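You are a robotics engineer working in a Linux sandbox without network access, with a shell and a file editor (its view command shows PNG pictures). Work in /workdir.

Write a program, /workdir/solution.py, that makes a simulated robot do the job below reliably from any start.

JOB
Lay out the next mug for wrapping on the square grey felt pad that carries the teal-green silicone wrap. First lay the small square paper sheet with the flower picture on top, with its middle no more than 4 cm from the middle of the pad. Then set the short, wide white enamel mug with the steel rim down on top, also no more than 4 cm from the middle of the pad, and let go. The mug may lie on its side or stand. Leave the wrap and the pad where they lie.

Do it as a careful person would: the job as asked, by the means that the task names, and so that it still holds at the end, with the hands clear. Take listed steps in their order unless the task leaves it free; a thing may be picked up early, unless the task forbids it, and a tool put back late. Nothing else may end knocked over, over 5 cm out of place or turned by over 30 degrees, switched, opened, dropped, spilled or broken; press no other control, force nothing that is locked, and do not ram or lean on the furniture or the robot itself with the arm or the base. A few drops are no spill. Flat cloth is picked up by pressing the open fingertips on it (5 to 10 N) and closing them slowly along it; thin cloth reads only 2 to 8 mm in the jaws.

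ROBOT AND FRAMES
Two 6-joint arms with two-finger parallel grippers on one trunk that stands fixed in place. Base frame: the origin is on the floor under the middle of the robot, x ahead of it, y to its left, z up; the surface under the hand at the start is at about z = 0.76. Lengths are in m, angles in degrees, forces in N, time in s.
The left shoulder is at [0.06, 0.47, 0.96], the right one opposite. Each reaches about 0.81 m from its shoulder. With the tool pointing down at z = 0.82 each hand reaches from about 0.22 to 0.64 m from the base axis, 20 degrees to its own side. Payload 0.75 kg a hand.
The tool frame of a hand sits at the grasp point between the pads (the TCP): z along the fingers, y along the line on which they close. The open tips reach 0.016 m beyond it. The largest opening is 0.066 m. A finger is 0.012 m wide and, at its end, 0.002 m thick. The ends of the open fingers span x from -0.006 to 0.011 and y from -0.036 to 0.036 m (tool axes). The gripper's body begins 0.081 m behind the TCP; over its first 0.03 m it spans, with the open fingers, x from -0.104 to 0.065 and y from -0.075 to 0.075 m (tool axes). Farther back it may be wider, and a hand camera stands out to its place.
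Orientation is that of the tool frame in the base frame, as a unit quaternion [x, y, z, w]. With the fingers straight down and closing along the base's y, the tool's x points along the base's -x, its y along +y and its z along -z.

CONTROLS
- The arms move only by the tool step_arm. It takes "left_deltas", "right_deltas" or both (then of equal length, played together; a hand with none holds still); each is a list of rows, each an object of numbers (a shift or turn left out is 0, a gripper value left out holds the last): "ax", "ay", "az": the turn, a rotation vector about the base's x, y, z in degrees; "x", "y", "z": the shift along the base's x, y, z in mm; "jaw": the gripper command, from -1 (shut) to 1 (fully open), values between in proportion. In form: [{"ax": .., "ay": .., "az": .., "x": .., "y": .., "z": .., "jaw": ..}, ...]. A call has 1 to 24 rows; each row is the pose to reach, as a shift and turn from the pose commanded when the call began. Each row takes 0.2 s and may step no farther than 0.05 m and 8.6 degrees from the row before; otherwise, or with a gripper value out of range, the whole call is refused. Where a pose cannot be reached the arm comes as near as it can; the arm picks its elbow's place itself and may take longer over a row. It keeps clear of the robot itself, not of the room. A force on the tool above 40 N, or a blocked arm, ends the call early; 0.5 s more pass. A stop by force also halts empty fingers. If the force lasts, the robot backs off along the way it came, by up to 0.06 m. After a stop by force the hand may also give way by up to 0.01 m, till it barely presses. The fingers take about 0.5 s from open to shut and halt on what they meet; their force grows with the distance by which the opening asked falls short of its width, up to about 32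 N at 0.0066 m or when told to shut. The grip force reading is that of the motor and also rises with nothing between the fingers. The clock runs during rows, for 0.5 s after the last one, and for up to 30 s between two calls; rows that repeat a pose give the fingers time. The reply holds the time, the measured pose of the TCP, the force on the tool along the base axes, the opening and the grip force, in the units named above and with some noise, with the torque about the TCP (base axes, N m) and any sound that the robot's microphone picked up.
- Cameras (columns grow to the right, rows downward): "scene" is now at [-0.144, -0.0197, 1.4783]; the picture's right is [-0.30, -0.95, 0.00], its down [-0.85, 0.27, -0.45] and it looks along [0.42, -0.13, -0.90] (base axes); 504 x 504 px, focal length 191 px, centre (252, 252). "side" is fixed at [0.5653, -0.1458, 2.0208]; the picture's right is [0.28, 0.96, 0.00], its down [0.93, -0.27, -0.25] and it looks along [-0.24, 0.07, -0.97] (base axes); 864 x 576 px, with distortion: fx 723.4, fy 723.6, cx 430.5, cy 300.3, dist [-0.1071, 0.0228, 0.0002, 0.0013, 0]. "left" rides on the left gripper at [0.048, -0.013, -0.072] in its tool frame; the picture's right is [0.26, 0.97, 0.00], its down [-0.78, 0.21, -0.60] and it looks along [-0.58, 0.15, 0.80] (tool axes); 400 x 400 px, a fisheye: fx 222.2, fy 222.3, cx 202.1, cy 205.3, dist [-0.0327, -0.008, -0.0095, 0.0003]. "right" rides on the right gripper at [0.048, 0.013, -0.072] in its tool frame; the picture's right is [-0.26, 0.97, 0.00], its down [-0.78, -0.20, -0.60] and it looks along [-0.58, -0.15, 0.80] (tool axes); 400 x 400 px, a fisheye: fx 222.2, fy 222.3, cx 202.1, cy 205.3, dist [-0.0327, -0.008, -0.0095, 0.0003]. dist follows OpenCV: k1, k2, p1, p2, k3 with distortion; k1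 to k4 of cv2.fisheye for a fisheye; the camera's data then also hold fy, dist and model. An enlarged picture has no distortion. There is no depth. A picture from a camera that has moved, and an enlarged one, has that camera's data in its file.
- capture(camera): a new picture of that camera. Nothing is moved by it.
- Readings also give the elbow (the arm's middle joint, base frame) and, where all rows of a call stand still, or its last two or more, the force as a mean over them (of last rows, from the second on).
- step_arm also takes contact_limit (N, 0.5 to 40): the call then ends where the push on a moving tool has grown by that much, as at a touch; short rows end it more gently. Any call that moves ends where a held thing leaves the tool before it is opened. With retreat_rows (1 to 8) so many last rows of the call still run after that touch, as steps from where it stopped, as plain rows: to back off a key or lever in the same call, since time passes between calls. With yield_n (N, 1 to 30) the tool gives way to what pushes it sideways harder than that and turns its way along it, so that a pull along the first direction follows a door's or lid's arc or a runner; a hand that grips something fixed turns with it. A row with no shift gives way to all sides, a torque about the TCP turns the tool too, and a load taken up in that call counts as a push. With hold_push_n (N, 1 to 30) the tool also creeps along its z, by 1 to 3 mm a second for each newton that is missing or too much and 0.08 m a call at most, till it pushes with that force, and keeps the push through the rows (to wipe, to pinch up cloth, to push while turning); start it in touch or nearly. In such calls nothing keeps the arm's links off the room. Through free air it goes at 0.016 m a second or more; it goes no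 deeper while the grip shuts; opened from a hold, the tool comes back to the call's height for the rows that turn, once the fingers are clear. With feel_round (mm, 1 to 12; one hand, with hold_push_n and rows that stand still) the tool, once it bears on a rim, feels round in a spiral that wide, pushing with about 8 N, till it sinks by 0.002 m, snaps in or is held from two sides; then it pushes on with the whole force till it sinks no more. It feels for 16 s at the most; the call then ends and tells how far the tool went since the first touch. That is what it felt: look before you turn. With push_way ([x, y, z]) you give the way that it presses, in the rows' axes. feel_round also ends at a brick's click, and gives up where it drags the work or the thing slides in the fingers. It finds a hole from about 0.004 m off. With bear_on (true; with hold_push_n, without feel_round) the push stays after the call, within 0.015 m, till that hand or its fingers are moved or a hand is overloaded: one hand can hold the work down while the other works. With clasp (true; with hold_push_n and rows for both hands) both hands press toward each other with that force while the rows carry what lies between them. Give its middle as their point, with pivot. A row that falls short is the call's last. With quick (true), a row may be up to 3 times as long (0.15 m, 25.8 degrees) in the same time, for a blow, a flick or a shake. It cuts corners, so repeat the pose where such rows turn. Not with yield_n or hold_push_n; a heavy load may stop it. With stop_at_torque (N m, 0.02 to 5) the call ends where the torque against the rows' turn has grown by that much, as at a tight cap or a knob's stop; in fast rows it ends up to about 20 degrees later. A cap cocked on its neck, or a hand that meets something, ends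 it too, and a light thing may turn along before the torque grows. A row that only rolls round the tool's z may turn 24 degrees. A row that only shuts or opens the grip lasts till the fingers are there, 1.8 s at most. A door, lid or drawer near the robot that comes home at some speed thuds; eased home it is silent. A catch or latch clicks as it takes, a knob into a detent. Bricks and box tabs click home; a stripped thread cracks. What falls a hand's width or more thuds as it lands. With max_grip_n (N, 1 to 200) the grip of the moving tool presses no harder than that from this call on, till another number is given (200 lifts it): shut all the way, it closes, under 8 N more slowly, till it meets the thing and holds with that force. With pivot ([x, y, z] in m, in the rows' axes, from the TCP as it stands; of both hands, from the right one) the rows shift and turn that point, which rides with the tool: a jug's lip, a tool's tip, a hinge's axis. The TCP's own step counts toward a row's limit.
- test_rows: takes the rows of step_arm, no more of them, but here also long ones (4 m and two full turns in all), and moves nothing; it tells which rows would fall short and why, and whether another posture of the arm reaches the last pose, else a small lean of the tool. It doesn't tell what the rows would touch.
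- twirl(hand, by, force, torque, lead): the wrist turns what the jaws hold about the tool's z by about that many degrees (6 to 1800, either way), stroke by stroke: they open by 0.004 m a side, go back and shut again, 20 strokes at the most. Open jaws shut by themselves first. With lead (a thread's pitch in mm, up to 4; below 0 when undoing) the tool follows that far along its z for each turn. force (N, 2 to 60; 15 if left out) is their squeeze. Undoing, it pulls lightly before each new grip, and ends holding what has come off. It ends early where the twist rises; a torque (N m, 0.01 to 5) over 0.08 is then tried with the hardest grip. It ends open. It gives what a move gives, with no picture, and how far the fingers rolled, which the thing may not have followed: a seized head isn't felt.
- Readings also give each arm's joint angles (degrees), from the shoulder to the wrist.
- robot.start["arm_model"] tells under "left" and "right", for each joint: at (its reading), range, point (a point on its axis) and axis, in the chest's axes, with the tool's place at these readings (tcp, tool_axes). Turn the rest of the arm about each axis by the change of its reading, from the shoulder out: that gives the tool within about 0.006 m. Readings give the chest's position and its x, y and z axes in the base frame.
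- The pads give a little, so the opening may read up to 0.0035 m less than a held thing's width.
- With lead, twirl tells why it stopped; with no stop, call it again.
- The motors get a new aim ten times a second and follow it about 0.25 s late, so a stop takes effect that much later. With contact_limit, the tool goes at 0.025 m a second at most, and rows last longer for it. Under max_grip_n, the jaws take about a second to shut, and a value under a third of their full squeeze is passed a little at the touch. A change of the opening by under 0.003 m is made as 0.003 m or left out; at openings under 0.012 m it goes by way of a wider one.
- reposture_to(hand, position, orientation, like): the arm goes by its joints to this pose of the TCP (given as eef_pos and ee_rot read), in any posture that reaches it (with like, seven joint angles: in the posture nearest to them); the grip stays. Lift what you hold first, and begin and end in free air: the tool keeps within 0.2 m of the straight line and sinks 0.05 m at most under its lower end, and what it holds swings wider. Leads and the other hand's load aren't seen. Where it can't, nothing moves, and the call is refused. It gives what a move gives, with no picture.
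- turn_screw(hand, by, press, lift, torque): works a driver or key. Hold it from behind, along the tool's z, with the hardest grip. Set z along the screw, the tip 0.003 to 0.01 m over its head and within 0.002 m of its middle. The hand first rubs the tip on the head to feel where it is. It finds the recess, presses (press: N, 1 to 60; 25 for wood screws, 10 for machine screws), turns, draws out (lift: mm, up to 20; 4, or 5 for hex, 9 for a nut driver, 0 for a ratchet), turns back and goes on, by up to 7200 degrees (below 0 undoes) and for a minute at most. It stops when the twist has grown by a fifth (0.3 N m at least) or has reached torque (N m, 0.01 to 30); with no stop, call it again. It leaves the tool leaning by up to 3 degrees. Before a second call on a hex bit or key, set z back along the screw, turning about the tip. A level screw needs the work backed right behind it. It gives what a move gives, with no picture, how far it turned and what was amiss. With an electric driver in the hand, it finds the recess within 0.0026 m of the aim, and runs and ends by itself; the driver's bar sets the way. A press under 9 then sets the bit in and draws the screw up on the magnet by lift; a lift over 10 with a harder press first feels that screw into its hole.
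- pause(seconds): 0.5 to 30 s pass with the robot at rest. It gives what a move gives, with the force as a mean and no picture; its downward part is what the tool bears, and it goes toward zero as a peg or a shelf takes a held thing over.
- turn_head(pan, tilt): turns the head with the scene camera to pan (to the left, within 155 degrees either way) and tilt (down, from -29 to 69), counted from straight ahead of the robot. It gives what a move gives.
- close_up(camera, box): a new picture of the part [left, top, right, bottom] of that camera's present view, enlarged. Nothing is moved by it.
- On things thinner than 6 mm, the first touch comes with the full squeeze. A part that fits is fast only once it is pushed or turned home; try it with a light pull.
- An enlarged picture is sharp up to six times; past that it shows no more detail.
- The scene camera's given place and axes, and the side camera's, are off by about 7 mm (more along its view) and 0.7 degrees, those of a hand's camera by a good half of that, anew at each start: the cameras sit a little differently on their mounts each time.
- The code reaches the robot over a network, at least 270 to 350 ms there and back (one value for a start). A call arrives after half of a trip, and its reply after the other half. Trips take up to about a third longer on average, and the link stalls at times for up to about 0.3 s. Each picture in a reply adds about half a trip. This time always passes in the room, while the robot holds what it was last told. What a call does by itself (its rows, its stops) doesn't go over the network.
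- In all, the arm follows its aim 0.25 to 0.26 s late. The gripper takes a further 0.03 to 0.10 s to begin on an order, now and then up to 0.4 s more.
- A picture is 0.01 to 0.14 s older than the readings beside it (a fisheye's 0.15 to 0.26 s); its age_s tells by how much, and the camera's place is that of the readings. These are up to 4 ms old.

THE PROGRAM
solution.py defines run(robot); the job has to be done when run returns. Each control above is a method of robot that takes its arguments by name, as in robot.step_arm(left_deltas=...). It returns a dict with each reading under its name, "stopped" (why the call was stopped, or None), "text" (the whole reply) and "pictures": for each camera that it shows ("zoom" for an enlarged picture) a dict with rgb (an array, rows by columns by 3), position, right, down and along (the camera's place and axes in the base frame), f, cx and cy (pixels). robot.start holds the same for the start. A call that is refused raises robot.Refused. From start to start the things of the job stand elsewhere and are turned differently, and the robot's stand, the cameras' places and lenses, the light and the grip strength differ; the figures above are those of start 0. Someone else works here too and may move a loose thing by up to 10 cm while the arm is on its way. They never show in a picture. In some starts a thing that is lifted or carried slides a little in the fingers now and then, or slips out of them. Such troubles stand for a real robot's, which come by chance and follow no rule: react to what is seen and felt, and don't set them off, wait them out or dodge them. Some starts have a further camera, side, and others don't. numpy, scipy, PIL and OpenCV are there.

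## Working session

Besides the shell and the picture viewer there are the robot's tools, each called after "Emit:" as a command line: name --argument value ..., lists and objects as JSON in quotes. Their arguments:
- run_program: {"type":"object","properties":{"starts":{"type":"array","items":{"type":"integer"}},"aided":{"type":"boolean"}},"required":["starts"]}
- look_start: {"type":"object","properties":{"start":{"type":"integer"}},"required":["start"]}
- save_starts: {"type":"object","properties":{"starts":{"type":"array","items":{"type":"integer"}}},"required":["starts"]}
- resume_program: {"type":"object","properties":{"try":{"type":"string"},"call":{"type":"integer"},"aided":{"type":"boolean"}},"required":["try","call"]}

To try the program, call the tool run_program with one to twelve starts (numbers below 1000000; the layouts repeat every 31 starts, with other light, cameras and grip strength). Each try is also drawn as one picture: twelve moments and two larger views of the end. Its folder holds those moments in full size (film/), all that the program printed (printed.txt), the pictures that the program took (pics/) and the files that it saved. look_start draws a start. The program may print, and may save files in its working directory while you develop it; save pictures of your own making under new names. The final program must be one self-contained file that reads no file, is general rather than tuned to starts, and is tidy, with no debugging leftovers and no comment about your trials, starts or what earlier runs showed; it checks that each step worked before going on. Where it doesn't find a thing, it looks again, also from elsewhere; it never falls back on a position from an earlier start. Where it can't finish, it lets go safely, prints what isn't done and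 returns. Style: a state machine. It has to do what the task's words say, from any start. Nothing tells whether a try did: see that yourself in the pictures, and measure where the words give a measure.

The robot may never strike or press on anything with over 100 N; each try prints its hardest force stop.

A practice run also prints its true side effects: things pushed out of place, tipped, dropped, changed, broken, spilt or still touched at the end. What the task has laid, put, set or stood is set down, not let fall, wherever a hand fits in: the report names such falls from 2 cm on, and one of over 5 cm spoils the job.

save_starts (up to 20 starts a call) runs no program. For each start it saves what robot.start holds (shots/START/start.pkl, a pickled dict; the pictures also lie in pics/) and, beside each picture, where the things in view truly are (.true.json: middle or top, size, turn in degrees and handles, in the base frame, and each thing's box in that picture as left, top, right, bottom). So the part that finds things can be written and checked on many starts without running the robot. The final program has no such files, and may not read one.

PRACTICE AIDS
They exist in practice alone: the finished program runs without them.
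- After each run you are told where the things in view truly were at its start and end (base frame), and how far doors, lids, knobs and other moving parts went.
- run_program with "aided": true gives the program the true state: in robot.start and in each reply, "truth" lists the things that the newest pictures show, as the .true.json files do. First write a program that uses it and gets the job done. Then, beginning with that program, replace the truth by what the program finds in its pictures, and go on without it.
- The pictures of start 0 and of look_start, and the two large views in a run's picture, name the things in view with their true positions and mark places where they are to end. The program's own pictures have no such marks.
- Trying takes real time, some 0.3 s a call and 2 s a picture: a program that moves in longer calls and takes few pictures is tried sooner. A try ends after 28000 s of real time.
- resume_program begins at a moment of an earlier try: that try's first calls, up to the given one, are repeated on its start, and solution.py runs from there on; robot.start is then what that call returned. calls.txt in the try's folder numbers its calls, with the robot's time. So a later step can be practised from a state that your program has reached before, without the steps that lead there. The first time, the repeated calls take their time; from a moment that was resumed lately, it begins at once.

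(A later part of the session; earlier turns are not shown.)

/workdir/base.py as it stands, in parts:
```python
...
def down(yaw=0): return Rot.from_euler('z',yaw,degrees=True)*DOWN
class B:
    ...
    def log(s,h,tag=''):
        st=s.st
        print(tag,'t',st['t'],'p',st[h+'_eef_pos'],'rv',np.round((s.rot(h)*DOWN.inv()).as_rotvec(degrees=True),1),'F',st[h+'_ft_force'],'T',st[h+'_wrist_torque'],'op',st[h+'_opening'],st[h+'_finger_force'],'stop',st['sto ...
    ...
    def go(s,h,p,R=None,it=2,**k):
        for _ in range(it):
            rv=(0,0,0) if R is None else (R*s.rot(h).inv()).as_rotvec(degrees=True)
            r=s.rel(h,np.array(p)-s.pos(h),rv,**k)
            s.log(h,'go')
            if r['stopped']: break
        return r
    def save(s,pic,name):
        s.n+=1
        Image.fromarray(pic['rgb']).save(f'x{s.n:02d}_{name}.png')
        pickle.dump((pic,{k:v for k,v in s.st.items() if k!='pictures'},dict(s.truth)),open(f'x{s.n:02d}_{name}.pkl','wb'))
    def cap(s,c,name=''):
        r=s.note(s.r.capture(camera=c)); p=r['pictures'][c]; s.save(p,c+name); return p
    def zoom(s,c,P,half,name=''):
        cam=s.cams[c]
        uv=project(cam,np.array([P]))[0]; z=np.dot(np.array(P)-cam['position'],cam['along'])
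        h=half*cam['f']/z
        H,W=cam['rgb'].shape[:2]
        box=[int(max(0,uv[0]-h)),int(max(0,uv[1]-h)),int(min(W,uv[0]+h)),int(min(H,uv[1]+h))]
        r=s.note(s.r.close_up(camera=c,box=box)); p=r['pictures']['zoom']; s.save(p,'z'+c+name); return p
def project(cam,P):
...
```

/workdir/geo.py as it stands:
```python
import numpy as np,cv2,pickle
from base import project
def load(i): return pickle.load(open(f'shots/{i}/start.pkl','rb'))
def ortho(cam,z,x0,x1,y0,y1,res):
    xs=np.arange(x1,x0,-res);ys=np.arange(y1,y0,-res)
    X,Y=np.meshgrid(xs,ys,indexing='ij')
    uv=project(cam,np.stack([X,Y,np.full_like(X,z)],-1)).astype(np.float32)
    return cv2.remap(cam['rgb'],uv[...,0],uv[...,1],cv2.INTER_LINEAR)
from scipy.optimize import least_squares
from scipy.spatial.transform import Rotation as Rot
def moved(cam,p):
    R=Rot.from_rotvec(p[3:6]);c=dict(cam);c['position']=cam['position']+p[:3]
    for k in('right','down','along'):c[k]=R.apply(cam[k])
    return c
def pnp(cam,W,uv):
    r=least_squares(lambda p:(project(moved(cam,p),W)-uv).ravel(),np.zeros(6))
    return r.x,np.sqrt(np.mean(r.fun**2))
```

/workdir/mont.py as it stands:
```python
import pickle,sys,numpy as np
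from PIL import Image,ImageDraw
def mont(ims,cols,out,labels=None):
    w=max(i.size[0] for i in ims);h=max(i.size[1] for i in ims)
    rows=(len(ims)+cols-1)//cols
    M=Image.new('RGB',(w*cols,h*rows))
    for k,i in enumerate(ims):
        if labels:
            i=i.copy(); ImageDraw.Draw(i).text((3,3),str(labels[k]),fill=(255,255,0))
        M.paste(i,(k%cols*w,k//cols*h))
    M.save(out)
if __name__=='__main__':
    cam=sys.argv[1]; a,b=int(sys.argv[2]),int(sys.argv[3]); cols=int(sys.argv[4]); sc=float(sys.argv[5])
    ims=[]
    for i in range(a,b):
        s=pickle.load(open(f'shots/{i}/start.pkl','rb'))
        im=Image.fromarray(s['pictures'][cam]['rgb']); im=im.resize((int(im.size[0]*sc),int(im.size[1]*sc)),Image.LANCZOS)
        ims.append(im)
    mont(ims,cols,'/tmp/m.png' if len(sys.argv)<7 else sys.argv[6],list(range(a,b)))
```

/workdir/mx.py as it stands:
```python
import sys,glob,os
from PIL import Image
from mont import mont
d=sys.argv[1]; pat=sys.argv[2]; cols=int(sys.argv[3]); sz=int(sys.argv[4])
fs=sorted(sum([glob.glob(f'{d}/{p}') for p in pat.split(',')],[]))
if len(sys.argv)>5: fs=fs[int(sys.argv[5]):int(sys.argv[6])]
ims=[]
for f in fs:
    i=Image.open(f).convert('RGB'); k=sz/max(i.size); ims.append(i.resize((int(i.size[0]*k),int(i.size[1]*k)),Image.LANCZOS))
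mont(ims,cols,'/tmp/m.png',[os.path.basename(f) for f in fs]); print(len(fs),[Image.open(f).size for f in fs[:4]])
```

Emit:
run_program --starts '[0]' --aided true

```text
start 0: the program ran to its end; ended at 35 s after 31 calls; force stops 0; side effects: none; picture: runs/004_start0/film.png
truly, at the start (base frame, m): coaster transfer sheet middle [0.4, 0.21, 0.761], its own corners [[0.447, 0.262, 0.762], [0.453, 0.163, 0.761], [0.353, 0.157, 0.762], [0.347, 0.257, 0.762]], 100% lying open; pressing pad middle [0.35, -0.013, 0.766], turned 14.0 degrees; enamel mug middle [0.294, -0.311, 0.799], turned -162.0 degrees; teal silicone wrap middle [0.35, -0.013, 0.774], its own corners [[0.266, -0.098, 0.778], [0.466, -0.043, 0.778], [0.435, 0.072, 0.778], [0.234, 0.017, 0.778]], 100% lying open; teal silicone wrap hook bar middle [0.24, -0.043, 0.776], turned 15.0 degrees; teal silicone wrap hasp middle [0.456, 0.016, 0.786], turned to 124.1 degrees (shut 0.0, open -80.0); teal silicone wrap latch bar middle [0.457, 0.016, 0.776], turned 15.0 degrees; tumbler lid middle [0.592, 0.088, 0.768], turned -70.0 degrees; butcher paper sheet middle [0.59, -0.216, 0.76], its own corners [[0.572, -0.067, 0.76], [0.47, -0.306, 0.761], [0.609, -0.365, 0.761], [0.71, -0.126, 0.76]], 100% lying open; button guard middle [0.77, 0.18, 0.956], slid to 0.0 (shut 0.0, open 0.022); basket release button middle [0.771, 0.181, 0.95], slid to -0.0 (shut 0.0, open 0.005)
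truly, at the end (base frame, m): coaster transfer sheet middle [0.397, 0.191, 0.761], its own corners [[0.443, 0.244, 0.762], [0.451, 0.145, 0.761], [0.351, 0.137, 0.762], [0.343, 0.236, 0.762]], 100% lying open; pressing pad middle [0.35, -0.013, 0.766], turned 14.0 degrees; enamel mug middle [0.294, -0.311, 0.799], turned -162.0 degrees; teal silicone wrap hasp middle [0.456, 0.016, 0.786], turned to 124.1 degrees (shut 0.0, open -80.0); teal silicone wrap latch bar middle [0.457, 0.016, 0.776], turned 15.0 degrees; teal silicone wrap middle [0.35, -0.013, 0.774], its own corners [[0.266, -0.098, 0.778], [0.466, -0.043, 0.778], [0.435, 0.072, 0.778], [0.234, 0.017, 0.778]], 100% lying open; tumbler lid middle [0.592, 0.088, 0.768], turned -70.0 degrees; teal silicone wrap hook bar middle [0.24, -0.043, 0.776], turned 15.0 degrees; trivet middle [0.63, -0.47, 0.769], turned -85.0 degrees; coaster blank middle [0.58, -0.62, 0.762], turned -84.0 degrees; steel tumbler middle [0.739, 0.019, 0.802], turned -64.0 degrees; butcher paper sheet middle [0.59, -0.216, 0.76], its own corners [[0.572, -0.067, 0.76], [0.47, -0.306, 0.761], [0.609, -0.365, 0.761], [0.71, -0.126, 0.76]], 100% lying open; tumbler transfer paper middle [0.745, 0.017, 0.806], its own corners [[0.684, -0.033, 0.838], [0.7, -0.051, 0.806], [0.831, 0.022, 0.812], [0.813, 0.044, 0.839]], 30% lying open; basket release button middle [0.771, 0.181, 0.95], slid to -0.0 (shut 0.0, open 0.005); button guard middle [0.77, 0.18, 0.956], slid to 0.0 (shut 0.0, open 0.022); transfer sheet box middle [0.703, 0.491, 0.783], turned 43.0 degrees
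truly, parts that move: teal silicone wrap hasp turns from 0 (shut) to -80 (open) degrees: 124.1 at the start, 124.1 to 124.1 on the way, 124.1 at the end; button guard slides from 0 (shut) to 22 (open) mm: 0 at the start, 0 to 0 on the way, 0 at the end; basket release button slides from 0 (shut) to 5 (open) mm: -0 at the start, -0 to -0 on the way, -0 at the end; air fryer drawer slides from 0 (shut) to 235 (open) mm: 0 at the start, 0 to 0 on the way, 0 at the end
op 0.066 0.0 stop None
go t 5.8 p [0.395, 0.2086, 0.8] rv [-1.7  0.3 11. ] F [1.7, -0.6, 6.0] T [0.26, 0.32, -0.01] op 0.066 0.0 stop None
touch t 7.5 p [0.3941, 0.2099, 0.7894] rv [-1.5  0.7 11.2] F [-4.8, 3.5, -3.0] T [-0.21, -0.37, 0.03] op 0.066 0.1 stop stopped in row 4 (left hand): the force on the tool changed by as much as was asked; the commanded pose now lies on the row's line, as far along as the tool got
push t 9.6 p [0.3968, 0.2076, 0.7811] rv [-2.1  0.  11.2] F [-2.3, 2.5, 5.7] T [0.29, 0.32, -0.05] op 0.066 0.0 stop None
pinch0.058 t 12.4 p [0.3991, 0.2051, 0.7786] rv [-2.6 -0.8 11.1] F [-8.0, 6.1, 14.4] T [0.32, 0.08, 0.06] op 0.0584 0.6 stop None
   SHEET [0.402, 0.208, 0.761] [[0.448, 0.261, 0.762], [0.455, 0.161, 0.761], [0.356, 0.154, 0.761], [0.348, 0.254, 0.762]] 0.762 1.0
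pinch0.05 t 15.6 p [0.3998, 0.2054, 0.7785] rv [-2.5 -0.8 11.1] F [-2.0, 2.6, 11.2] T [0.11, -0.11, 0.06] op 0.0496 1.1 stop None
   SHEET [0.403, 0.204, 0.761] [[0.449, 0.257, 0.762], [0.456, 0.158, 0.761], [0.356, 0.15, 0.761], [0.349, 0.25, 0.762]] 0.762 1.0
pinch0.04 t 18.3 p [0.3999, 0.2057, 0.7784] rv [-2.4 -0.9 11. ] F [-2.6, 2.6, 12.5] T [0.36, 0.38, 0.01] op 0.0408 0.8 stop None
   SHEET [0.403, 0.2, 0.761] [[0.449, 0.253, 0.762], [0.457, 0.153, 0.761], [0.357, 0.146, 0.761], [0.35, 0.246, 0.762]] 0.762 1.0
pinch0.03 t 21.1 p [0.3997, 0.2062, 0.7783] rv [-2.5 -0.7 10.9] F [-1.4, 1.4, 11.4] T [0.36, 0.42, 0.03] op 0.0288 0.5 stop None
   SHEET [0.403, 0.194, 0.761] [[0.449, 0.247, 0.762], [0.456, 0.148, 0.761], [0.357, 0.141, 0.761], [0.35, 0.24, 0.762]] 0.762 1.0
pinch0.02 t 24.1 p [0.4, 0.2065, 0.7782] rv [-2.4 -0.7 10.8] F [-3.1, 4.2, 12.1] T [0.13, 0.16, -0.02] op 0.0196 0.7 stop None
   SHEET [0.404, 0.19, 0.761] [[0.45, 0.243, 0.762], [0.457, 0.143, 0.761], [0.357, 0.136, 0.762], [0.35, 0.236, 0.762]] 0.762 1.0
pinch0.013 t 27.1 p [0.4001, 0.2064, 0.7781] rv [-2.5 -0.8 11.1] F [1.4, 1.6, 12.0] T [0.23, 0.32, 0.04] op 0.0116 1.0 stop None
   SHEET [0.404, 0.186, 0.762] [[0.45, 0.239, 0.761], [0.457, 0.141, 0.76], [0.358, 0.132, 0.761], [0.351, 0.232, 0.761]] 0.766 1.0
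lift t 30.4 p [0.392, 0.2112, 0.7855] rv [-0.7  1.3 11. ] F [0.7, -0.3, -8.8] T [-0.26, -0.43, 0.0] op 0.0112 0.0 stop None
   SHEET [0.397, 0.191, 0.761] [[0.443, 0.244, 0.762], [0.451, 0.145, 0.761], [0.351, 0.137, 0.762], [0.343, 0.236, 0.762]] 0.762 1.0
   SHEET [0.397, 0.191, 0.761] [[0.443, 0.244, 0.762], [0.451, 0.145, 0.761], [0.351, 0.137, 0.762], [0.343, 0.236, 0.762]] 0.762 1.0
```

```bash
cd /workdir; python3 mx.py runs/004_start0 'x*.png' 6 320
```

```text
18 [(400, 400), (504, 504), (400, 400), (504, 504)]
```

View /tmp/m.png

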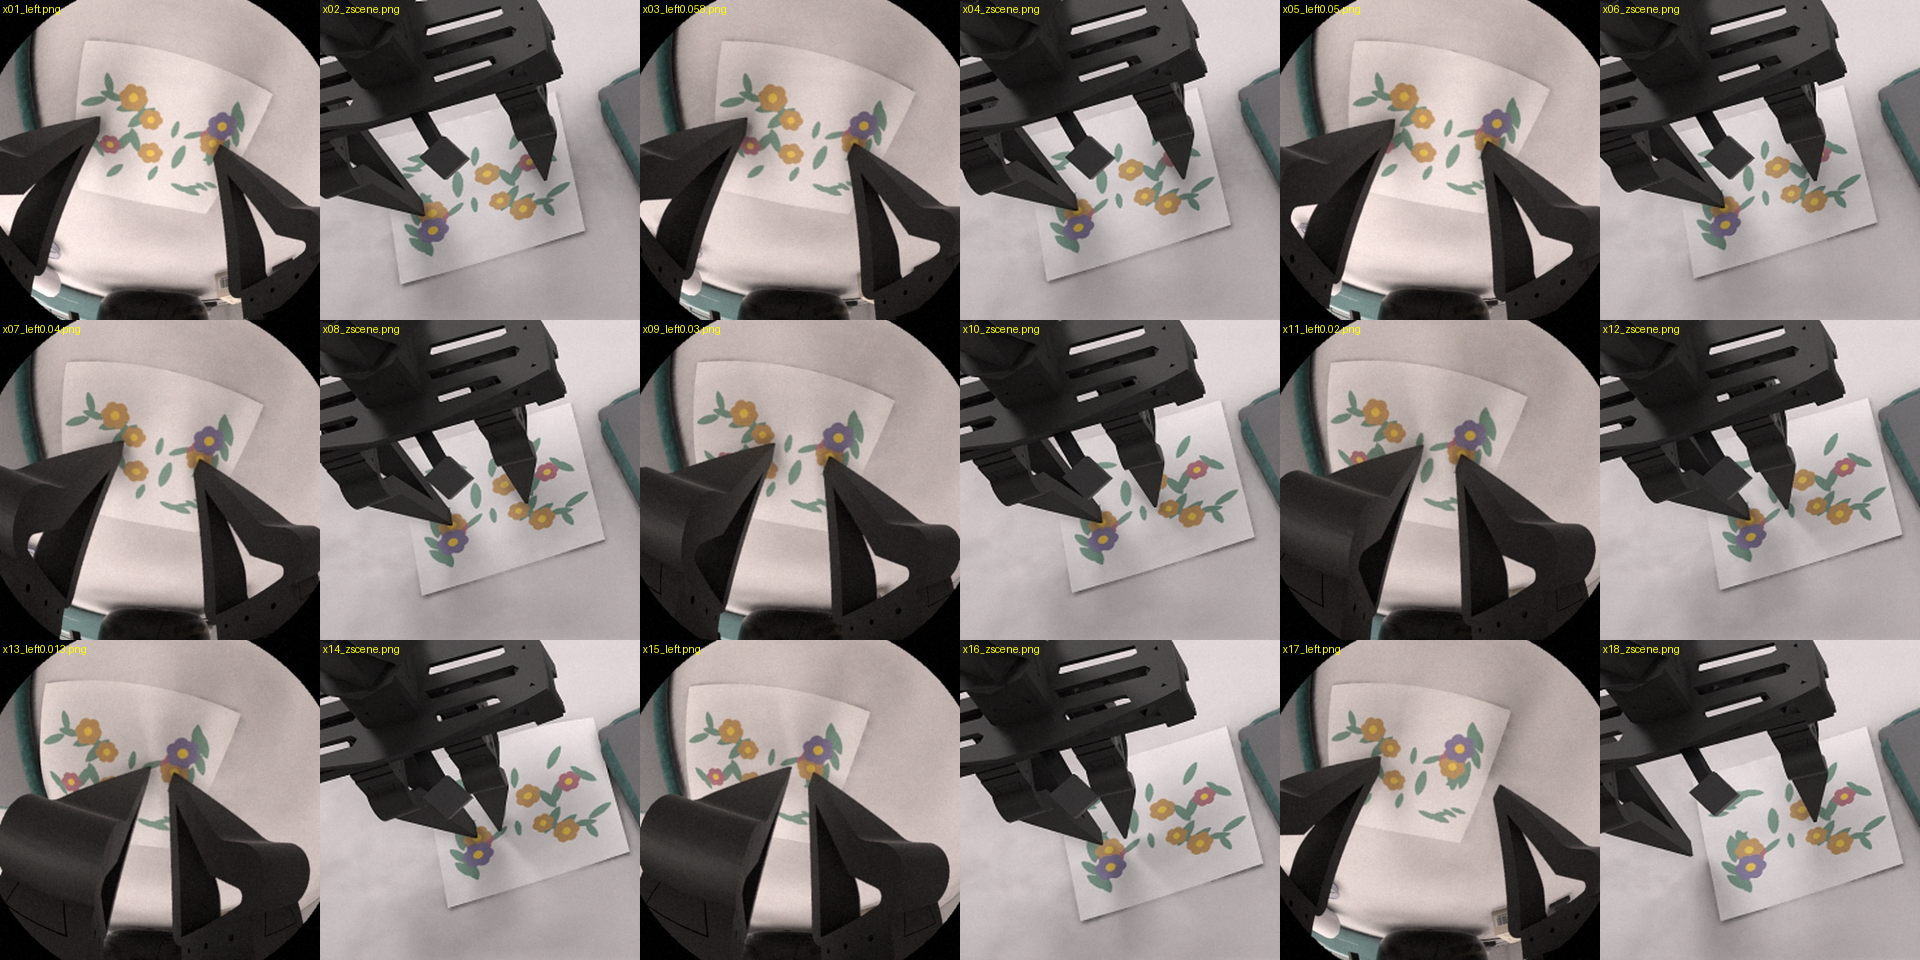

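```bash
cd /workdir; cat > e3.py <<'E'
def run(robot):
    b=B(robot); b.cams=dict(robot.start['pictures'])
    S=np.array(b.truth['coaster transfer sheet']['centre']); P=np.array(b.truth['pressing pad']['centre']); M=np.array(b.truth['enamel mug']['centre'])
    b.go('right',[0.35,-0.50,1.02],down(0),it=1)
    b.go('left',[0.35,0.50,1.02],down(0),it=1)
    b.zoom('side',S,0.09); b.zoom('scene',S,0.09); b.zoom('side',M,0.09); b.zoom('scene',M,0.09); b.zoom('scene',P,0.2)
    b.go('left',S+[0,0,0.15],down(0),it=1)
    for z in (0.09,0.05):
        b.go('left',S+[0,0,z],down(0),it=1)
        b.cap('left')
        r=robot.close_up(camera='left',box=[100,30,330,260]); b.save(r['pictures']['zoom'],'zleft'); print({k:v for k,v in r['pictures']['zoom'].items() if k!='rgb'})
    b.go('right',M+[0,0,0.18],down(0),it=1); b.cap('right')
    b.go('right',M+[0,0,0.11],down(0),it=1); b.cap('right')
    import os; print(os.getcwd(), os.path.exists('/workdir/base.py'))
E
cat base.py e3.py > solution.py
```

```text
(no output)
```

Emit:
run_program --starts '[0]' --aided true

```text
start 0: the program ran to its end; ended at 22 s after 18 calls; force stops 0; side effects: none; picture: runs/005_start0/film.png
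truly, at the start (base frame, m): coaster transfer sheet middle [0.4, 0.21, 0.761], its own corners [[0.447, 0.262, 0.762], [0.453, 0.163, 0.761], [0.353, 0.157, 0.762], [0.347, 0.257, 0.762]], 100% lying open; pressing pad middle [0.35, -0.013, 0.766], turned 14.0 degrees; enamel mug middle [0.294, -0.311, 0.799], turned -162.0 degrees; teal silicone wrap middle [0.35, -0.013, 0.774], its own corners [[0.266, -0.098, 0.778], [0.466, -0.043, 0.778], [0.435, 0.072, 0.778], [0.234, 0.017, 0.778]], 100% lying open; teal silicone wrap hook bar middle [0.24, -0.043, 0.776], turned 15.0 degrees; teal silicone wrap hasp middle [0.456, 0.016, 0.786], turned to 124.1 degrees (shut 0.0, open -80.0); teal silicone wrap latch bar middle [0.457, 0.016, 0.776], turned 15.0 degrees; tumbler lid middle [0.592, 0.088, 0.768], turned -70.0 degrees; butcher paper sheet middle [0.59, -0.216, 0.76], its own corners [[0.572, -0.067, 0.76], [0.47, -0.306, 0.761], [0.609, -0.365, 0.761], [0.71, -0.126, 0.76]], 100% lying open; button guard middle [0.77, 0.18, 0.956], slid to 0.0 (shut 0.0, open 0.022); basket release button middle [0.771, 0.181, 0.95], slid to -0.0 (shut 0.0, open 0.005)
truly, at the end (base frame, m): coaster transfer sheet middle [0.4, 0.21, 0.761], its own corners [[0.447, 0.262, 0.762], [0.453, 0.163, 0.761], [0.353, 0.157, 0.762], [0.347, 0.257, 0.762]], 100% lying open; pressing pad middle [0.35, -0.013, 0.766], turned 14.0 degrees; enamel mug middle [0.294, -0.311, 0.799], turned -162.0 degrees; teal silicone wrap hasp middle [0.456, 0.016, 0.786], turned to 124.1 degrees (shut 0.0, open -80.0); teal silicone wrap latch bar middle [0.457, 0.016, 0.776], turned 15.0 degrees; tumbler lid middle [0.592, 0.088, 0.768], turned -70.0 degrees; teal silicone wrap middle [0.35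, -0.013, 0.774], its own corners [[0.266, -0.098, 0.778], [0.466, -0.043, 0.778], [0.435, 0.072, 0.778], [0.234, 0.017, 0.778]], 100% lying open; teal silicone wrap hook bar middle [0.24, -0.043, 0.776], turned 15.0 degrees; butcher paper sheet middle [0.59, -0.216, 0.76], its own corners [[0.572, -0.067, 0.76], [0.47, -0.306, 0.761], [0.609, -0.365, 0.761], [0.71, -0.126, 0.76]], 100% lying open; steel tumbler middle [0.739, 0.019, 0.802], turned -64.0 degrees; trivet middle [0.63, -0.47, 0.769], turned -85.0 degrees; tumbler transfer paper middle [0.745, 0.017, 0.806], its own corners [[0.684, -0.033, 0.838], [0.7, -0.051, 0.806], [0.831, 0.022, 0.812], [0.813, 0.044, 0.839]], 30% lying open; basket release button middle [0.771, 0.181, 0.95], slid to -0.0 (shut 0.0, open 0.005); button guard middle [0.77, 0.18, 0.956], slid to 0.0 (shut 0.0, open 0.022); air fryer drawer middle [0.803, 0.256, 0.864], slid to 0.0 (shut 0.0, open 0.235); transfer sheet box middle [0.703, 0.491, 0.783], turned 43.0 degrees
truly, parts that move: teal silicone wrap hasp turns from 0 (shut) to -80 (open) degrees: 124.1 at the start, 124.1 to 124.1 on the way, 124.1 at the end; button guard slides from 0 (shut) to 22 (open) mm: 0 at the start, 0 to 0 on the way, 0 at the end; basket release button slides from 0 (shut) to 5 (open) mm: -0 at the start, -0 to -0 on the way, -0 at the end; tape drum turns from 0 (shut) to 360 (open) degrees: -0 at the start, -0 to -0 on the way, -0 at the end; air fryer drawer slides from 0 (shut) to 235 (open) mm: 0 at the start, 0 to 0 on the way, 0 at the end; air fryer timer dial turns from 0 (shut) to 300 (open) degrees: 0 at the start, 0 to 0 on the way, 0 at the end
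go t 2.9 p [0.3492, -0.4993, 1.0201] rv [0.7 0.8 0.3] F [1.0, 1.2, -6.3] T [-0.12, -0.3, -0.03] op 0.066 0.0 stop None
go t 6.0 p [0.3473, 0.499, 1.0202] rv [-0.8  1.   0.1] F [0.0, 0.2, -6.2] T [0.07, -0.1, 0.04] op 0.066 0.0 stop None
go t 12.4 p [0.3964, 0.2157, 0.9154] rv [ 0.5 -0.7 -0.2] F [-11.4, 8.2, 0.8] T [0.23, 0.39, 0.03] op 0.066 0.2 stop None
go t 13.6 p [0.404, 0.206, 0.856] rv [-0.1 -0.9  0. ] F [2.0, -2.2, 5.9] T [0.3, 0.28, -0.07] op 0.066 0.1 stop None
{'position': array([0.3534, 0.1942, 0.9269]), 'right': array([-0.2572,  0.9663, -0.0065]), 'down': array([0.7663, 0.208 , 0.608 ]), 'along': array([ 0.5889,  0.1514, -0.794 ]), 'f': 235.5, 'cx': 166.9, 'cy': 325.2, 'age_s': 0.262}
go t 16.1 p [0.4005, 0.2098, 0.81] rv [-0.3  0.   0.1] F [2.7, -3.1, 6.2] T [0.27, 0.25, -0.02] op 0.066 0.0 stop None
{'position': array([0.3512, 0.1981, 0.8823]), 'right': array([-0.2578,  0.9662, -0.0053]), 'down': array([0.775, 0.21 , 0.596]), 'along': array([ 0.5769,  0.1496, -0.803 ]), 'f': 235.5, 'cx': 166.9, 'cy': 325.2, 'age_s': 0.237}
go t 19.6 p [0.2924, -0.3119, 0.9853] rv [ 0.3 -0.9  0. ] F [-1.7, -2.3, 4.1] T [-0.09, 0.35, 0.0] op 0.066 0.1 stop None
go t 21.7 p [0.2964, -0.3092, 0.9118] rv [-0.2 -0.3  0. ] F [0.8, 1.9, 6.7] T [-0.17, 0.13, -0.02] op 0.066 0.1 stop None
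/workdir/runs/005_start0 True
```

```bash
cd /workdir; python3 mx.py runs/005_start0 'x*.png' 4 470
```

```text
11 [(864, 576), (504, 504), (864, 576), (504, 504)]
```

View /tmp/m.png

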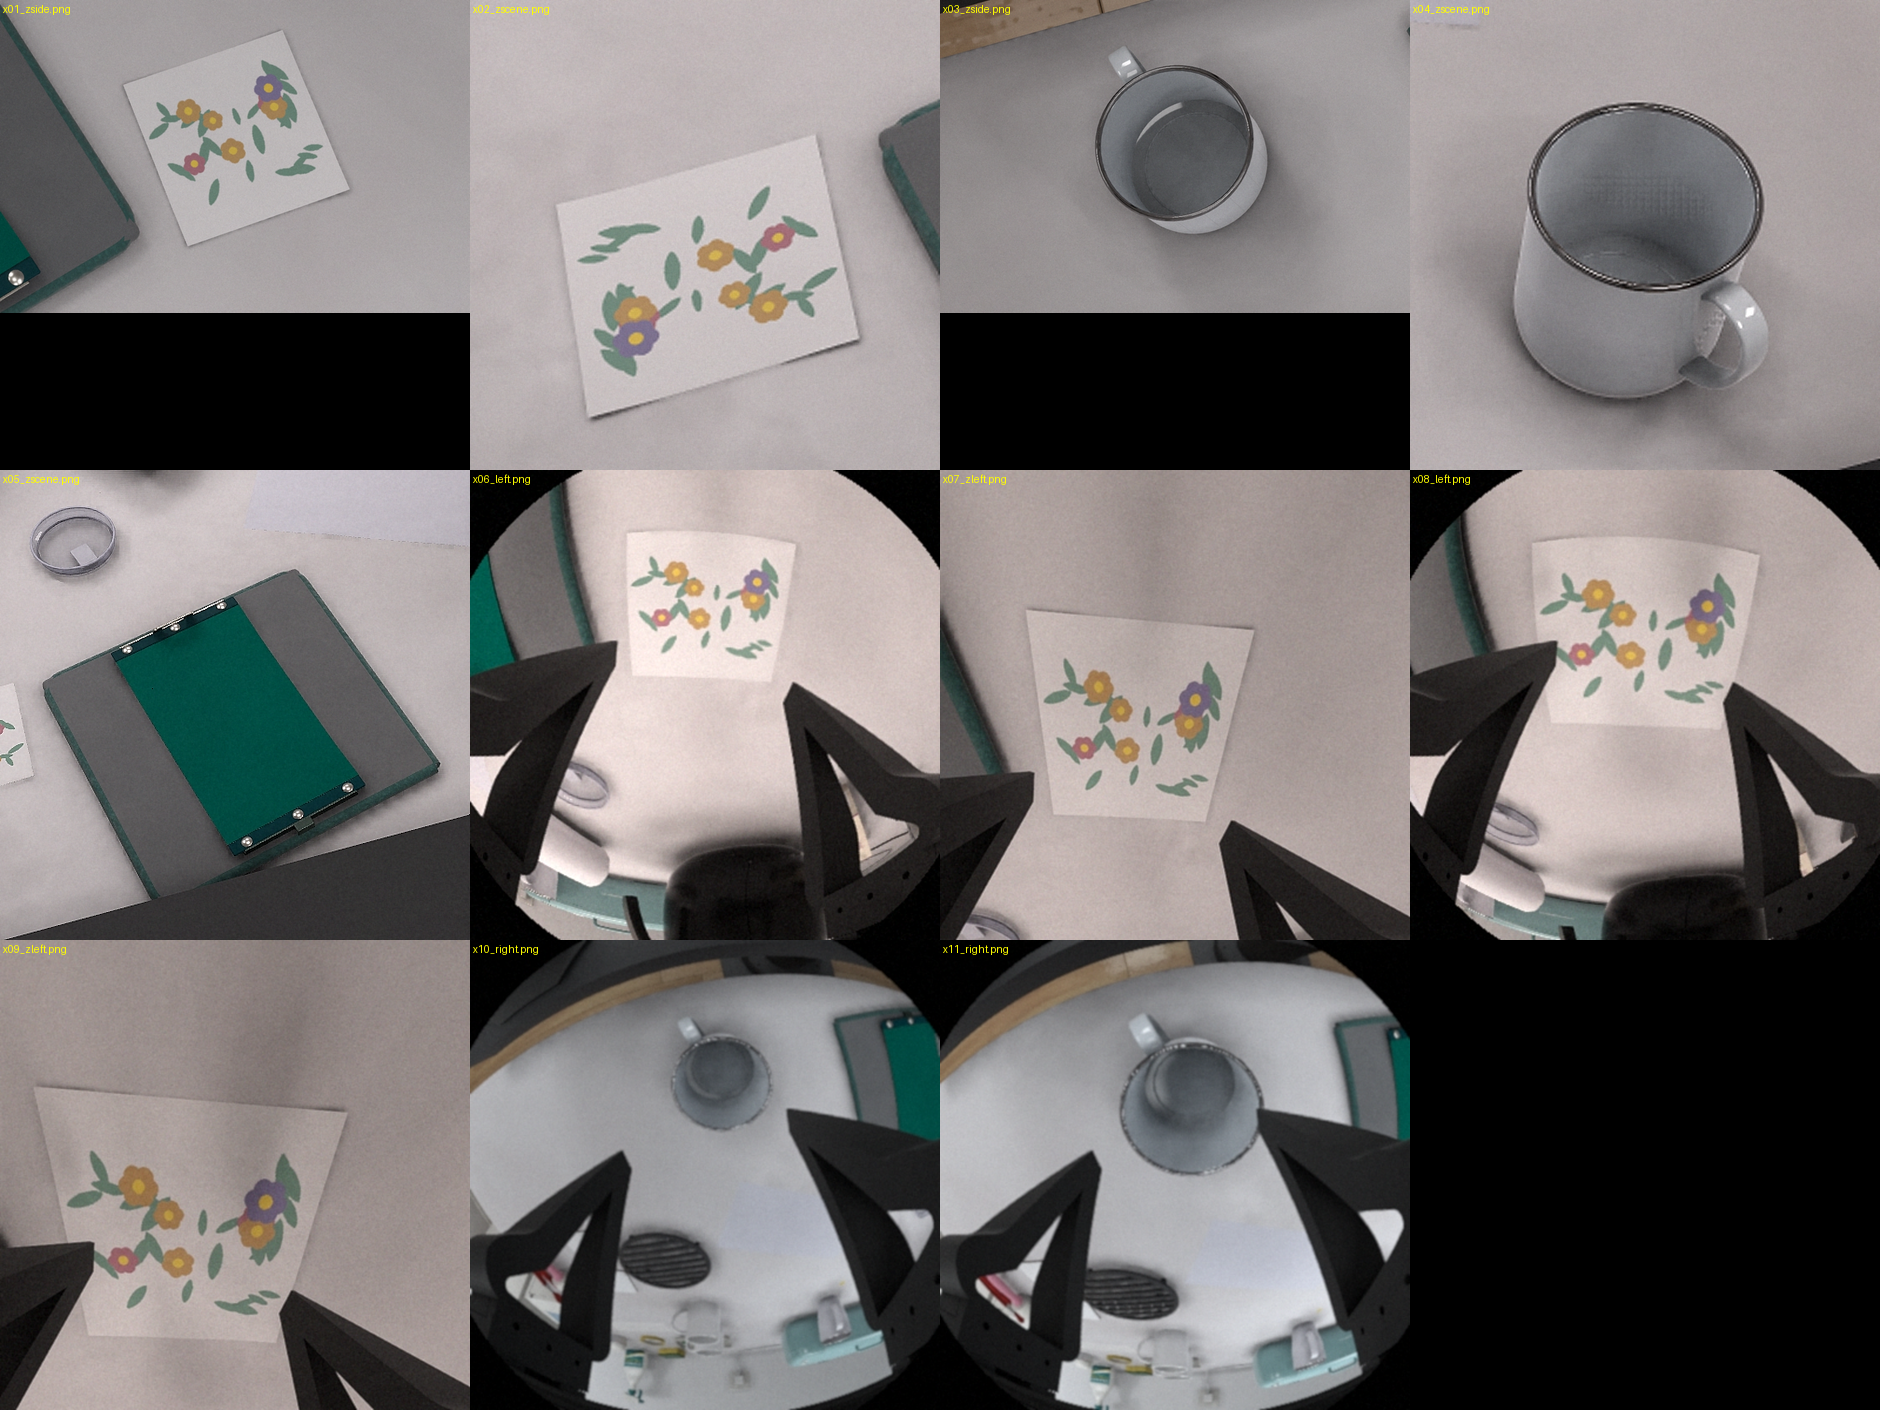

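```bash
cd /workdir; cat > vis.py <<'E'
import numpy as np, cv2
from scipy.spatial.transform import Rotation as Rot
from scipy.optimize import least_squares
from scipy.ndimage import map_coordinates
from base import project
TABLE=0.76; SIDE=0.10
def sample(img,uv):
    uv=uv.astype(np.float32)
    return cv2.remap(img,uv[...,0],uv[...,1],cv2.INTER_LINEAR)
def top_view(cam,c,half,z,res):
    a=np.arange(-half,half+res/2,res)
    X,Y=np.meshgrid(c[0]+a,c[1]+a,indexing='ij')
    P=np.stack([X,Y,np.full_like(X,z)],-1)
    return sample(cam['rgb'].astype(np.float32),project(cam,P)),P
def rot2(a):
    a=np.radians(a);return np.array([[np.cos(a),-np.sin(a)],[np.sin(a),np.cos(a)]])
def ink(rgb):
    """how far the colours differ from the white around them"""
    rgb=rgb.astype(np.float32)
    white=cv2.GaussianBlur(cv2.dilate(cv2.GaussianBlur(rgb,(0,0),1.5),np.ones((61,61),np.uint8)),(0,0),10)
    return rgb/np.maximum(white,30)
def chroma(rgb,white):
    q=rgb/white
    s=q.sum(-1)+0.15
    return np.stack([(q[...,0]-q[...,1])/s,((q[...,0]+q[...,1])/2-q[...,2])/s],-1)
def fit_square(cam,c):
    res=0.0005;half=0.1
    img,P=top_view(cam,c,half,TABLE+0.001,res)
    white=np.median(img.reshape(-1,3),0)
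    g=np.log(img.mean(-1)+5)
    col=np.linalg.norm(cv2.GaussianBlur(chroma(img,white),(0,0),1.5),axis=-1)>0.025
    bad=cv2.dilate((col|(img.mean(-1)<0.6*white.mean())).astype(np.uint8),np.ones((9,9),np.uint8))>0
    g=cv2.GaussianBlur(g,(0,0),1.2)
    gx,gy=np.gradient(g);gx[bad]=0;gy[bad]=0
    n=g.shape[0];best=(-1,)
    k=int(round(SIDE/res/2));m=int(0.025/res)
    for yaw in np.arange(-45,45,1.5):
        R=rot2(yaw);a=np.arange(n)-(n-1)/2
        I=np.stack(np.meshgrid(a,a,indexing='ij'),-1)@R.T+(n-1)/2
        u=sample(gx*R[0,0]+gy*R[1,0],I[...,::-1]);v=sample(gx*R[0,1]+gy*R[1,1],I[...,::-1])
        u=cv2.blur(np.abs(cv2.blur(np.clip(u,-.02,.02),(21,1))),(2*k-20,1));v=cv2.blur(np.abs(cv2.blur(np.clip(v,-.02,.02),(1,21))),(1,2*k-20))
        u=np.sqrt(cv2.dilate(u,np.ones((5,1),np.uint8)));v=np.sqrt(cv2.dilate(v,np.ones((1,5),np.uint8)))
        s=np.roll(u,k,0)+np.roll(u,-k,0)+np.roll(v,k,1)+np.roll(v,-k,1)
        s=s[n//2-m:n//2+m+1,n//2-m:n//2+m+1]
        i,j=np.unravel_index(s.argmax(),s.shape)
        if s[i,j]>best[0]: best=(s[i,j],yaw,np.array(c[:2])+R@np.array([i-m,j-m])*res)
    _,yaw,mid=best
    lines=[];grey=cam['rgb'].astype(np.float32).mean(-1)
    t=np.linspace(-0.045,0.045,91);d=np.arange(-0.004,0.00401,0.0001)
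    for q in range(4):
        R=rot2(yaw+90*q)
        L=np.stack(np.meshgrid(SIDE/2+d,t,indexing='ij'),-1)@R.T+mid
        strip=sample(grey,project(cam,np.concatenate([L,np.full(L.shape[:2]+(1,),TABLE+0.001)],-1)))
        e=-np.gradient(cv2.GaussianBlur(np.log(strip+5),(0,0),sigmaX=2,sigmaY=4),axis=0)
        e=np.clip(e,-0.003,0.003)
        bs=max((e[np.clip(np.round(40+o+s*t/0.045).astype(int),0,80),np.arange(91)].mean(),o,s) for o in range(-30,31) for s in range(-15,16))
        lines.append([mid+R@[SIDE/2+(bs[1]+bs[2]*w)*0.0001,0.045*w] for w in (-1,1)])
    cs=[]
    for q in range(4):
        (a,b),(c2,d2)=lines[q],lines[(q+1)%4]
        s=np.linalg.solve(np.stack([b-a,c2-d2],1),c2-a);cs.append(a+s[0]*(b-a))
    return np.array(cs),best[0]
UNIT=np.array([[1,1],[-1,1],[-1,-1],[1,-1]])*SIDE/2
def sheet_model(cam,c):
    cs,score=fit_square(cam,c)
    H=cv2.getPerspectiveTransform(UNIT.astype(np.float32)*1000,cs.astype(np.float32)*1000)
    a=np.linspace(-0.049,0.049,197)
    G=np.stack(np.meshgrid(a,a,indexing='ij'),-1)
    W=cv2.perspectiveTransform(G*1000,H)/1000
    img=sample(cam['rgb'].astype(np.float32),project(cam,np.concatenate([W,np.full(W.shape[:2]+(1,),TABLE+0.001)],-1)))
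    e=cs[0]-cs[1]+cs[3]-cs[2];f=cs[0]-cs[3]+cs[1]-cs[2]
    yaw=np.degrees(np.arctan2(e[1]-f[0],e[0]+f[1]))
    return dict(mid=cs.mean(0),yaw=yaw,img=img,grid=G,corners=cs,score=score)
def moved(cam,p):
    R=Rot.from_rotvec(p[3:6]);c=dict(cam);c['position']=cam['position']+p[:3]
    for k in('right','down','along'):c[k]=R.apply(cam[k])
    return c
def feats(img):
    v=img.mean(-1);ok=v>0.35*np.percentile(v,90)
    white=np.median(img[ok],0) if ok.any() else np.ones(3)
    f=chroma(img,white);f[~ok]=0
    return f,ok
def align(cam,model,mid,yaw):
    """pose correction of the hand camera such that the print, lying at mid/yaw, falls on its image"""
    T,_=feats(model['img']);z=TABLE+0.001
    res=0.001;half=0.12
    img,P=top_view(cam,mid,half,z,res);F,ok=feats(img)
    F=cv2.GaussianBlur(F,(0,0),1.5);best=(-1,)
    for sc in (0.88,1,1.13):
      for dy in np.arange(-15,15.1,3):
        a=np.arange(-0.045,0.0451,res);G=np.stack(np.meshgrid(a,a,indexing='ij'),-1)@rot2(yaw+dy)/sc
        t=cv2.GaussianBlur(sample(T,((G+0.049)/0.0005)[...,::-1]),(0,0),1.5)
        s=cv2.matchTemplate(F,t,cv2.TM_CCOEFF_NORMED);i,j=np.unravel_index(s.argmax(),s.shape)
        if s[i,j]>best[0]:best=(s[i,j],dy,sc,P[i+45,j+45,:2])
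    _,dy,sc,at=best
    R=Rot.from_euler('z',-dy,degrees=True)
    pos=np.append(mid,z)+R.apply(cam['position']-np.append(at,z))/sc
    p=np.concatenate([pos-cam['position'],R.as_rotvec()])
    G=model['grid'][::2,::2];W=np.concatenate([G@rot2(yaw).T+mid,np.full(G.shape[:2]+(1,),z)],-1)
    rgb=cam['rgb'].astype(np.float32)
    for sig in (3,1.5,0.8):
        im=sample(rgb,project(moved(cam,p),W));_,ok=feats(im)
        ok=cv2.erode(ok.astype(np.uint8),np.ones((7,7),np.uint8))>0
        white=np.median(im[ok],0);C=chroma(rgb,white).astype(np.float32)
        t=cv2.GaussianBlur(T[::2,::2]*ok[...,None],(0,0),sig)[ok]
        def cur(p):
            uv=project(moved(cam,p),W)
            f=np.stack([map_coordinates(C[...,k],[uv[...,1],uv[...,0]],order=1) for k in (0,1)],-1)
            return cv2.GaussianBlur(f*ok[...,None],(0,0),sig)[ok]
        def err(p):
            f=cur(p);A=np.c_[f,np.ones(len(f))]
            return (A@np.linalg.lstsq(A,t,rcond=None)[0]-t).ravel()
        r=least_squares(err,p,x_scale=[.001]*3+[.01]*3,diff_step=None,max_nfev=15);p=r.x
    return p,1-np.sum(r.fun**2)/np.sum((t-t.mean(0))**2)
def true_tool(cam,p,pos,rot):
    R=Rot.from_rotvec(p[3:]);return cam['position']+p[:3]+R.apply(np.array(pos)-cam['position']),R*rot
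E
cat > t1.py <<'E'
from vis import *
import pickle,time
L=lambda n,r='005':pickle.load(open(f'runs/{r}_start0/{n}.pkl','rb'))
t=time.time()
m=sheet_model(L('x02_zscene')[0],[0.4,0.21]);print(m['mid'],m['yaw'],m['corners'],m['score'],np.linalg.norm(m['corners']-np.roll(m['corners'],1,0),axis=1),time.time()-t)
cv2.imwrite('/tmp/m.png',m['img'][...,::-1])
DOWN=Rot.from_quat([0,1,0,0])
for n,r in [('x06_left','005'),('x07_zleft','005'),('x08_left','005'),('x09_zleft','005'),('x02_left','003'),('x03_left','003'),('x05_left','003'),('x07_left','003'),('x01_left','004'),('x03_left0.058','004')]:
    cam,st,_=L(n,r);t=time.time()
    p,q=align(cam,m,np.array([0.4,0.21]),3.2)
    P,R=true_tool(cam,p,st['left_eef_pos'],Rot.from_quat(st['left_ee_rot']))
    tips=P+R.apply([[0,-.035,.016],[0,.035,.016]])
    print(n,np.round(p[:3]*1000,1),np.round(np.degrees(p[3:]),2),round(q,3),np.round((P-st['left_eef_pos'])*1000,1),'tips z',np.round(tips[:,2],4),round(time.time()-t,1))
E
python3 t1.py
```

```text
[0.38610465 0.2131025 ] 2.1681483606233627 [[0.43399687 0.26546936]
 [0.33444336 0.26175522]
 [0.338441   0.16063392]
 [0.43753737 0.1645515 ]] 0.5332858863492811 [0.10097994 0.09962277 0.10120029 0.09917378] 0.483689546585083
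x06_left [ 2.8  6.9 -9. ] [ 2.01 -0.46 -7.95] 0.986 [ 4.7  2.3 -8.2] tips z [0.8306 0.833 ] 1.0
x07_zleft [ 1.8  6.9 -9.6] [ 1.96 -0.68 -7.97] 0.991 [ 4.   2.1 -8.6] tips z [0.8302 0.8325] 1.1
x08_left [ 1.6  6.5 -9. ] [ 2.19 -0.8  -8.02] 0.992 [ 4.   2.1 -7.9] tips z [0.785  0.7873] 1.2
x09_zleft [ 1.8  6.4 -9.1] [ 2.08 -0.62 -8.06] 0.993 [ 4.   1.9 -8.2] tips z [0.7847 0.7869] 1.1
x02_left [ 3.3  7.8 -9.2] [ 1.73 -0.31 -7.93] 0.977 [ 5.   3.1 -8.7] tips z [0.8555 0.8572] 1.0
x03_left [ 1.5  6.9 -9. ] [ 2.07 -0.78 -8.07] 0.992 [ 4.   2.4 -8. ] tips z [0.7734 0.7761] 1.1
x05_left [ 0.4  8.8 -8.6] [ 1.49 -0.74 -8.13] 0.991 [ 2.6  3.5 -7.7] tips z [0.7541 0.7554] 0.9
x07_left [-1.9 10.7 -8.3] [ 1.8  -0.53 -8.17] 0.99 [-0.1  5.7 -7.6] tips z [0.7542 0.755 ] 1.1
x01_left [-0.2  7.3 -9.1] [ 1.71 -0.95 -8.2 ] 0.993 [ 3.3  2.7 -7.9] tips z [0.7575 0.757 ] 1.0
x03_left0.058 [-1.9  9.8 -9.3] [ 2.42 -0.75 -9.37] 0.991 [ 1.6  4.9 -8. ] tips z [0.7549 0.7544] 1.0/workdir/vis.py:42: RuntimeWarning: invalid value encountered in sqrt
  u=np.sqrt(cv2.dilate(u,np.ones((5,1),np.uint8)));v=np.sqrt(cv2.dilate(v,np.ones((1,5),np.uint8)))
[ WARN:0@0.798] global loadsave.cpp:1063 imwrite_ Unsupported depth image for selected encoder is fallbacked to CV_8U.
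```

```bash
cd /workdir; cat > t2.py <<'E'
from geo import *
from PIL import Image,ImageDraw
from mont import mont
def tips(cam,tcp,R,w):
    g=cv2.GaussianBlur(cam['rgb'].astype(np.float32).max(-1),(0,0),0.7)
    out=[]
    for s in (-1,1):
        # ray of each pixel in tool axes -> where it meets the plane of the finger's end
        u0=project(cam,tcp+R.apply([0.005,s*(w/2+0.002),0.014]))
        a=np.arange(-30,30.1,0.25);U=np.stack(np.meshgrid(u0[0]+a,u0[1]+a),-1).astype(np.float32)
        p=cv2.remap(g,U[...,0],U[...,1],cv2.INTER_LINEAR)
        lo,hi=np.percentile(p,5),np.percentile(p,75)
        m=(p<(lo+hi)/2).astype(np.uint8)
        e=project(cam,tcp+R.apply([0.006,s*(w/2+0.002-0.0007),0.014]))-u0;e/=np.linalg.norm(e)
        q=U[m>0];
        if not len(q): out.append(u0);continue
        out.append(q[np.argmax(q@e)])
    return np.array(out)
ims=[];D=[]
for i in range(40):
    s=load(i)
    for h in ('left','right'):
        cam=s['pictures'][h];tcp=np.array(s[h+'_eef_pos']);R=Rot.from_quat(s[h+'_ee_rot'])
        t=tips(cam,tcp,R,0.066);D.append(t)
        if i<6:
            im=Image.fromarray(cam['rgb']).crop((100,120,300,220)).resize((800,400),Image.BICUBIC);d=ImageDraw.Draw(im)
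            for u in t:
                x,y=(u+.5-[100,120])*4;d.ellipse([x-3,y-3,x+3,y+3],outline=(255,0,0))
            if i<4: ims.append(im)
mont(ims,2,'/tmp/m.png')
D=np.array(D).reshape(40,2,4);print(np.round(D[:14].reshape(14,8)));print(np.median(D,0))
E
python3 t2.py
```

```text
[[140. 151. 275. 181. 128. 179. 270. 143.]
 [130. 144. 267. 176. 131. 163. 266. 143.]
 [132. 149. 267. 181. 134. 176. 263. 144.]
 [137. 146. 274. 178. 115. 157. 260. 140.]
 [129. 149. 273. 183. 135. 160. 278. 136.]
 [143. 125. 266. 181. 125. 174. 246. 124.]
 [156. 161. 265. 175. 156. 158. 250. 123.]
 [125. 144. 278. 181. 128. 179. 278. 143.]
 [131. 153. 273. 188. 123. 180. 268. 143.]
 [139. 121. 271. 183. 133. 174. 263. 143.]
 [129. 151. 275. 186. 131. 174. 273. 140.]
 [132. 130. 275. 179. 124. 177. 248. 126.]
 [143. 151. 276. 183. 124. 168. 267. 150.]
 [154. 121. 278. 177. 128. 179. 272. 145.]]
[[134.3023  141.6915  273.2639  178.8385 ]
 [127.99172 175.2807  266.61414 139.78098]]
```

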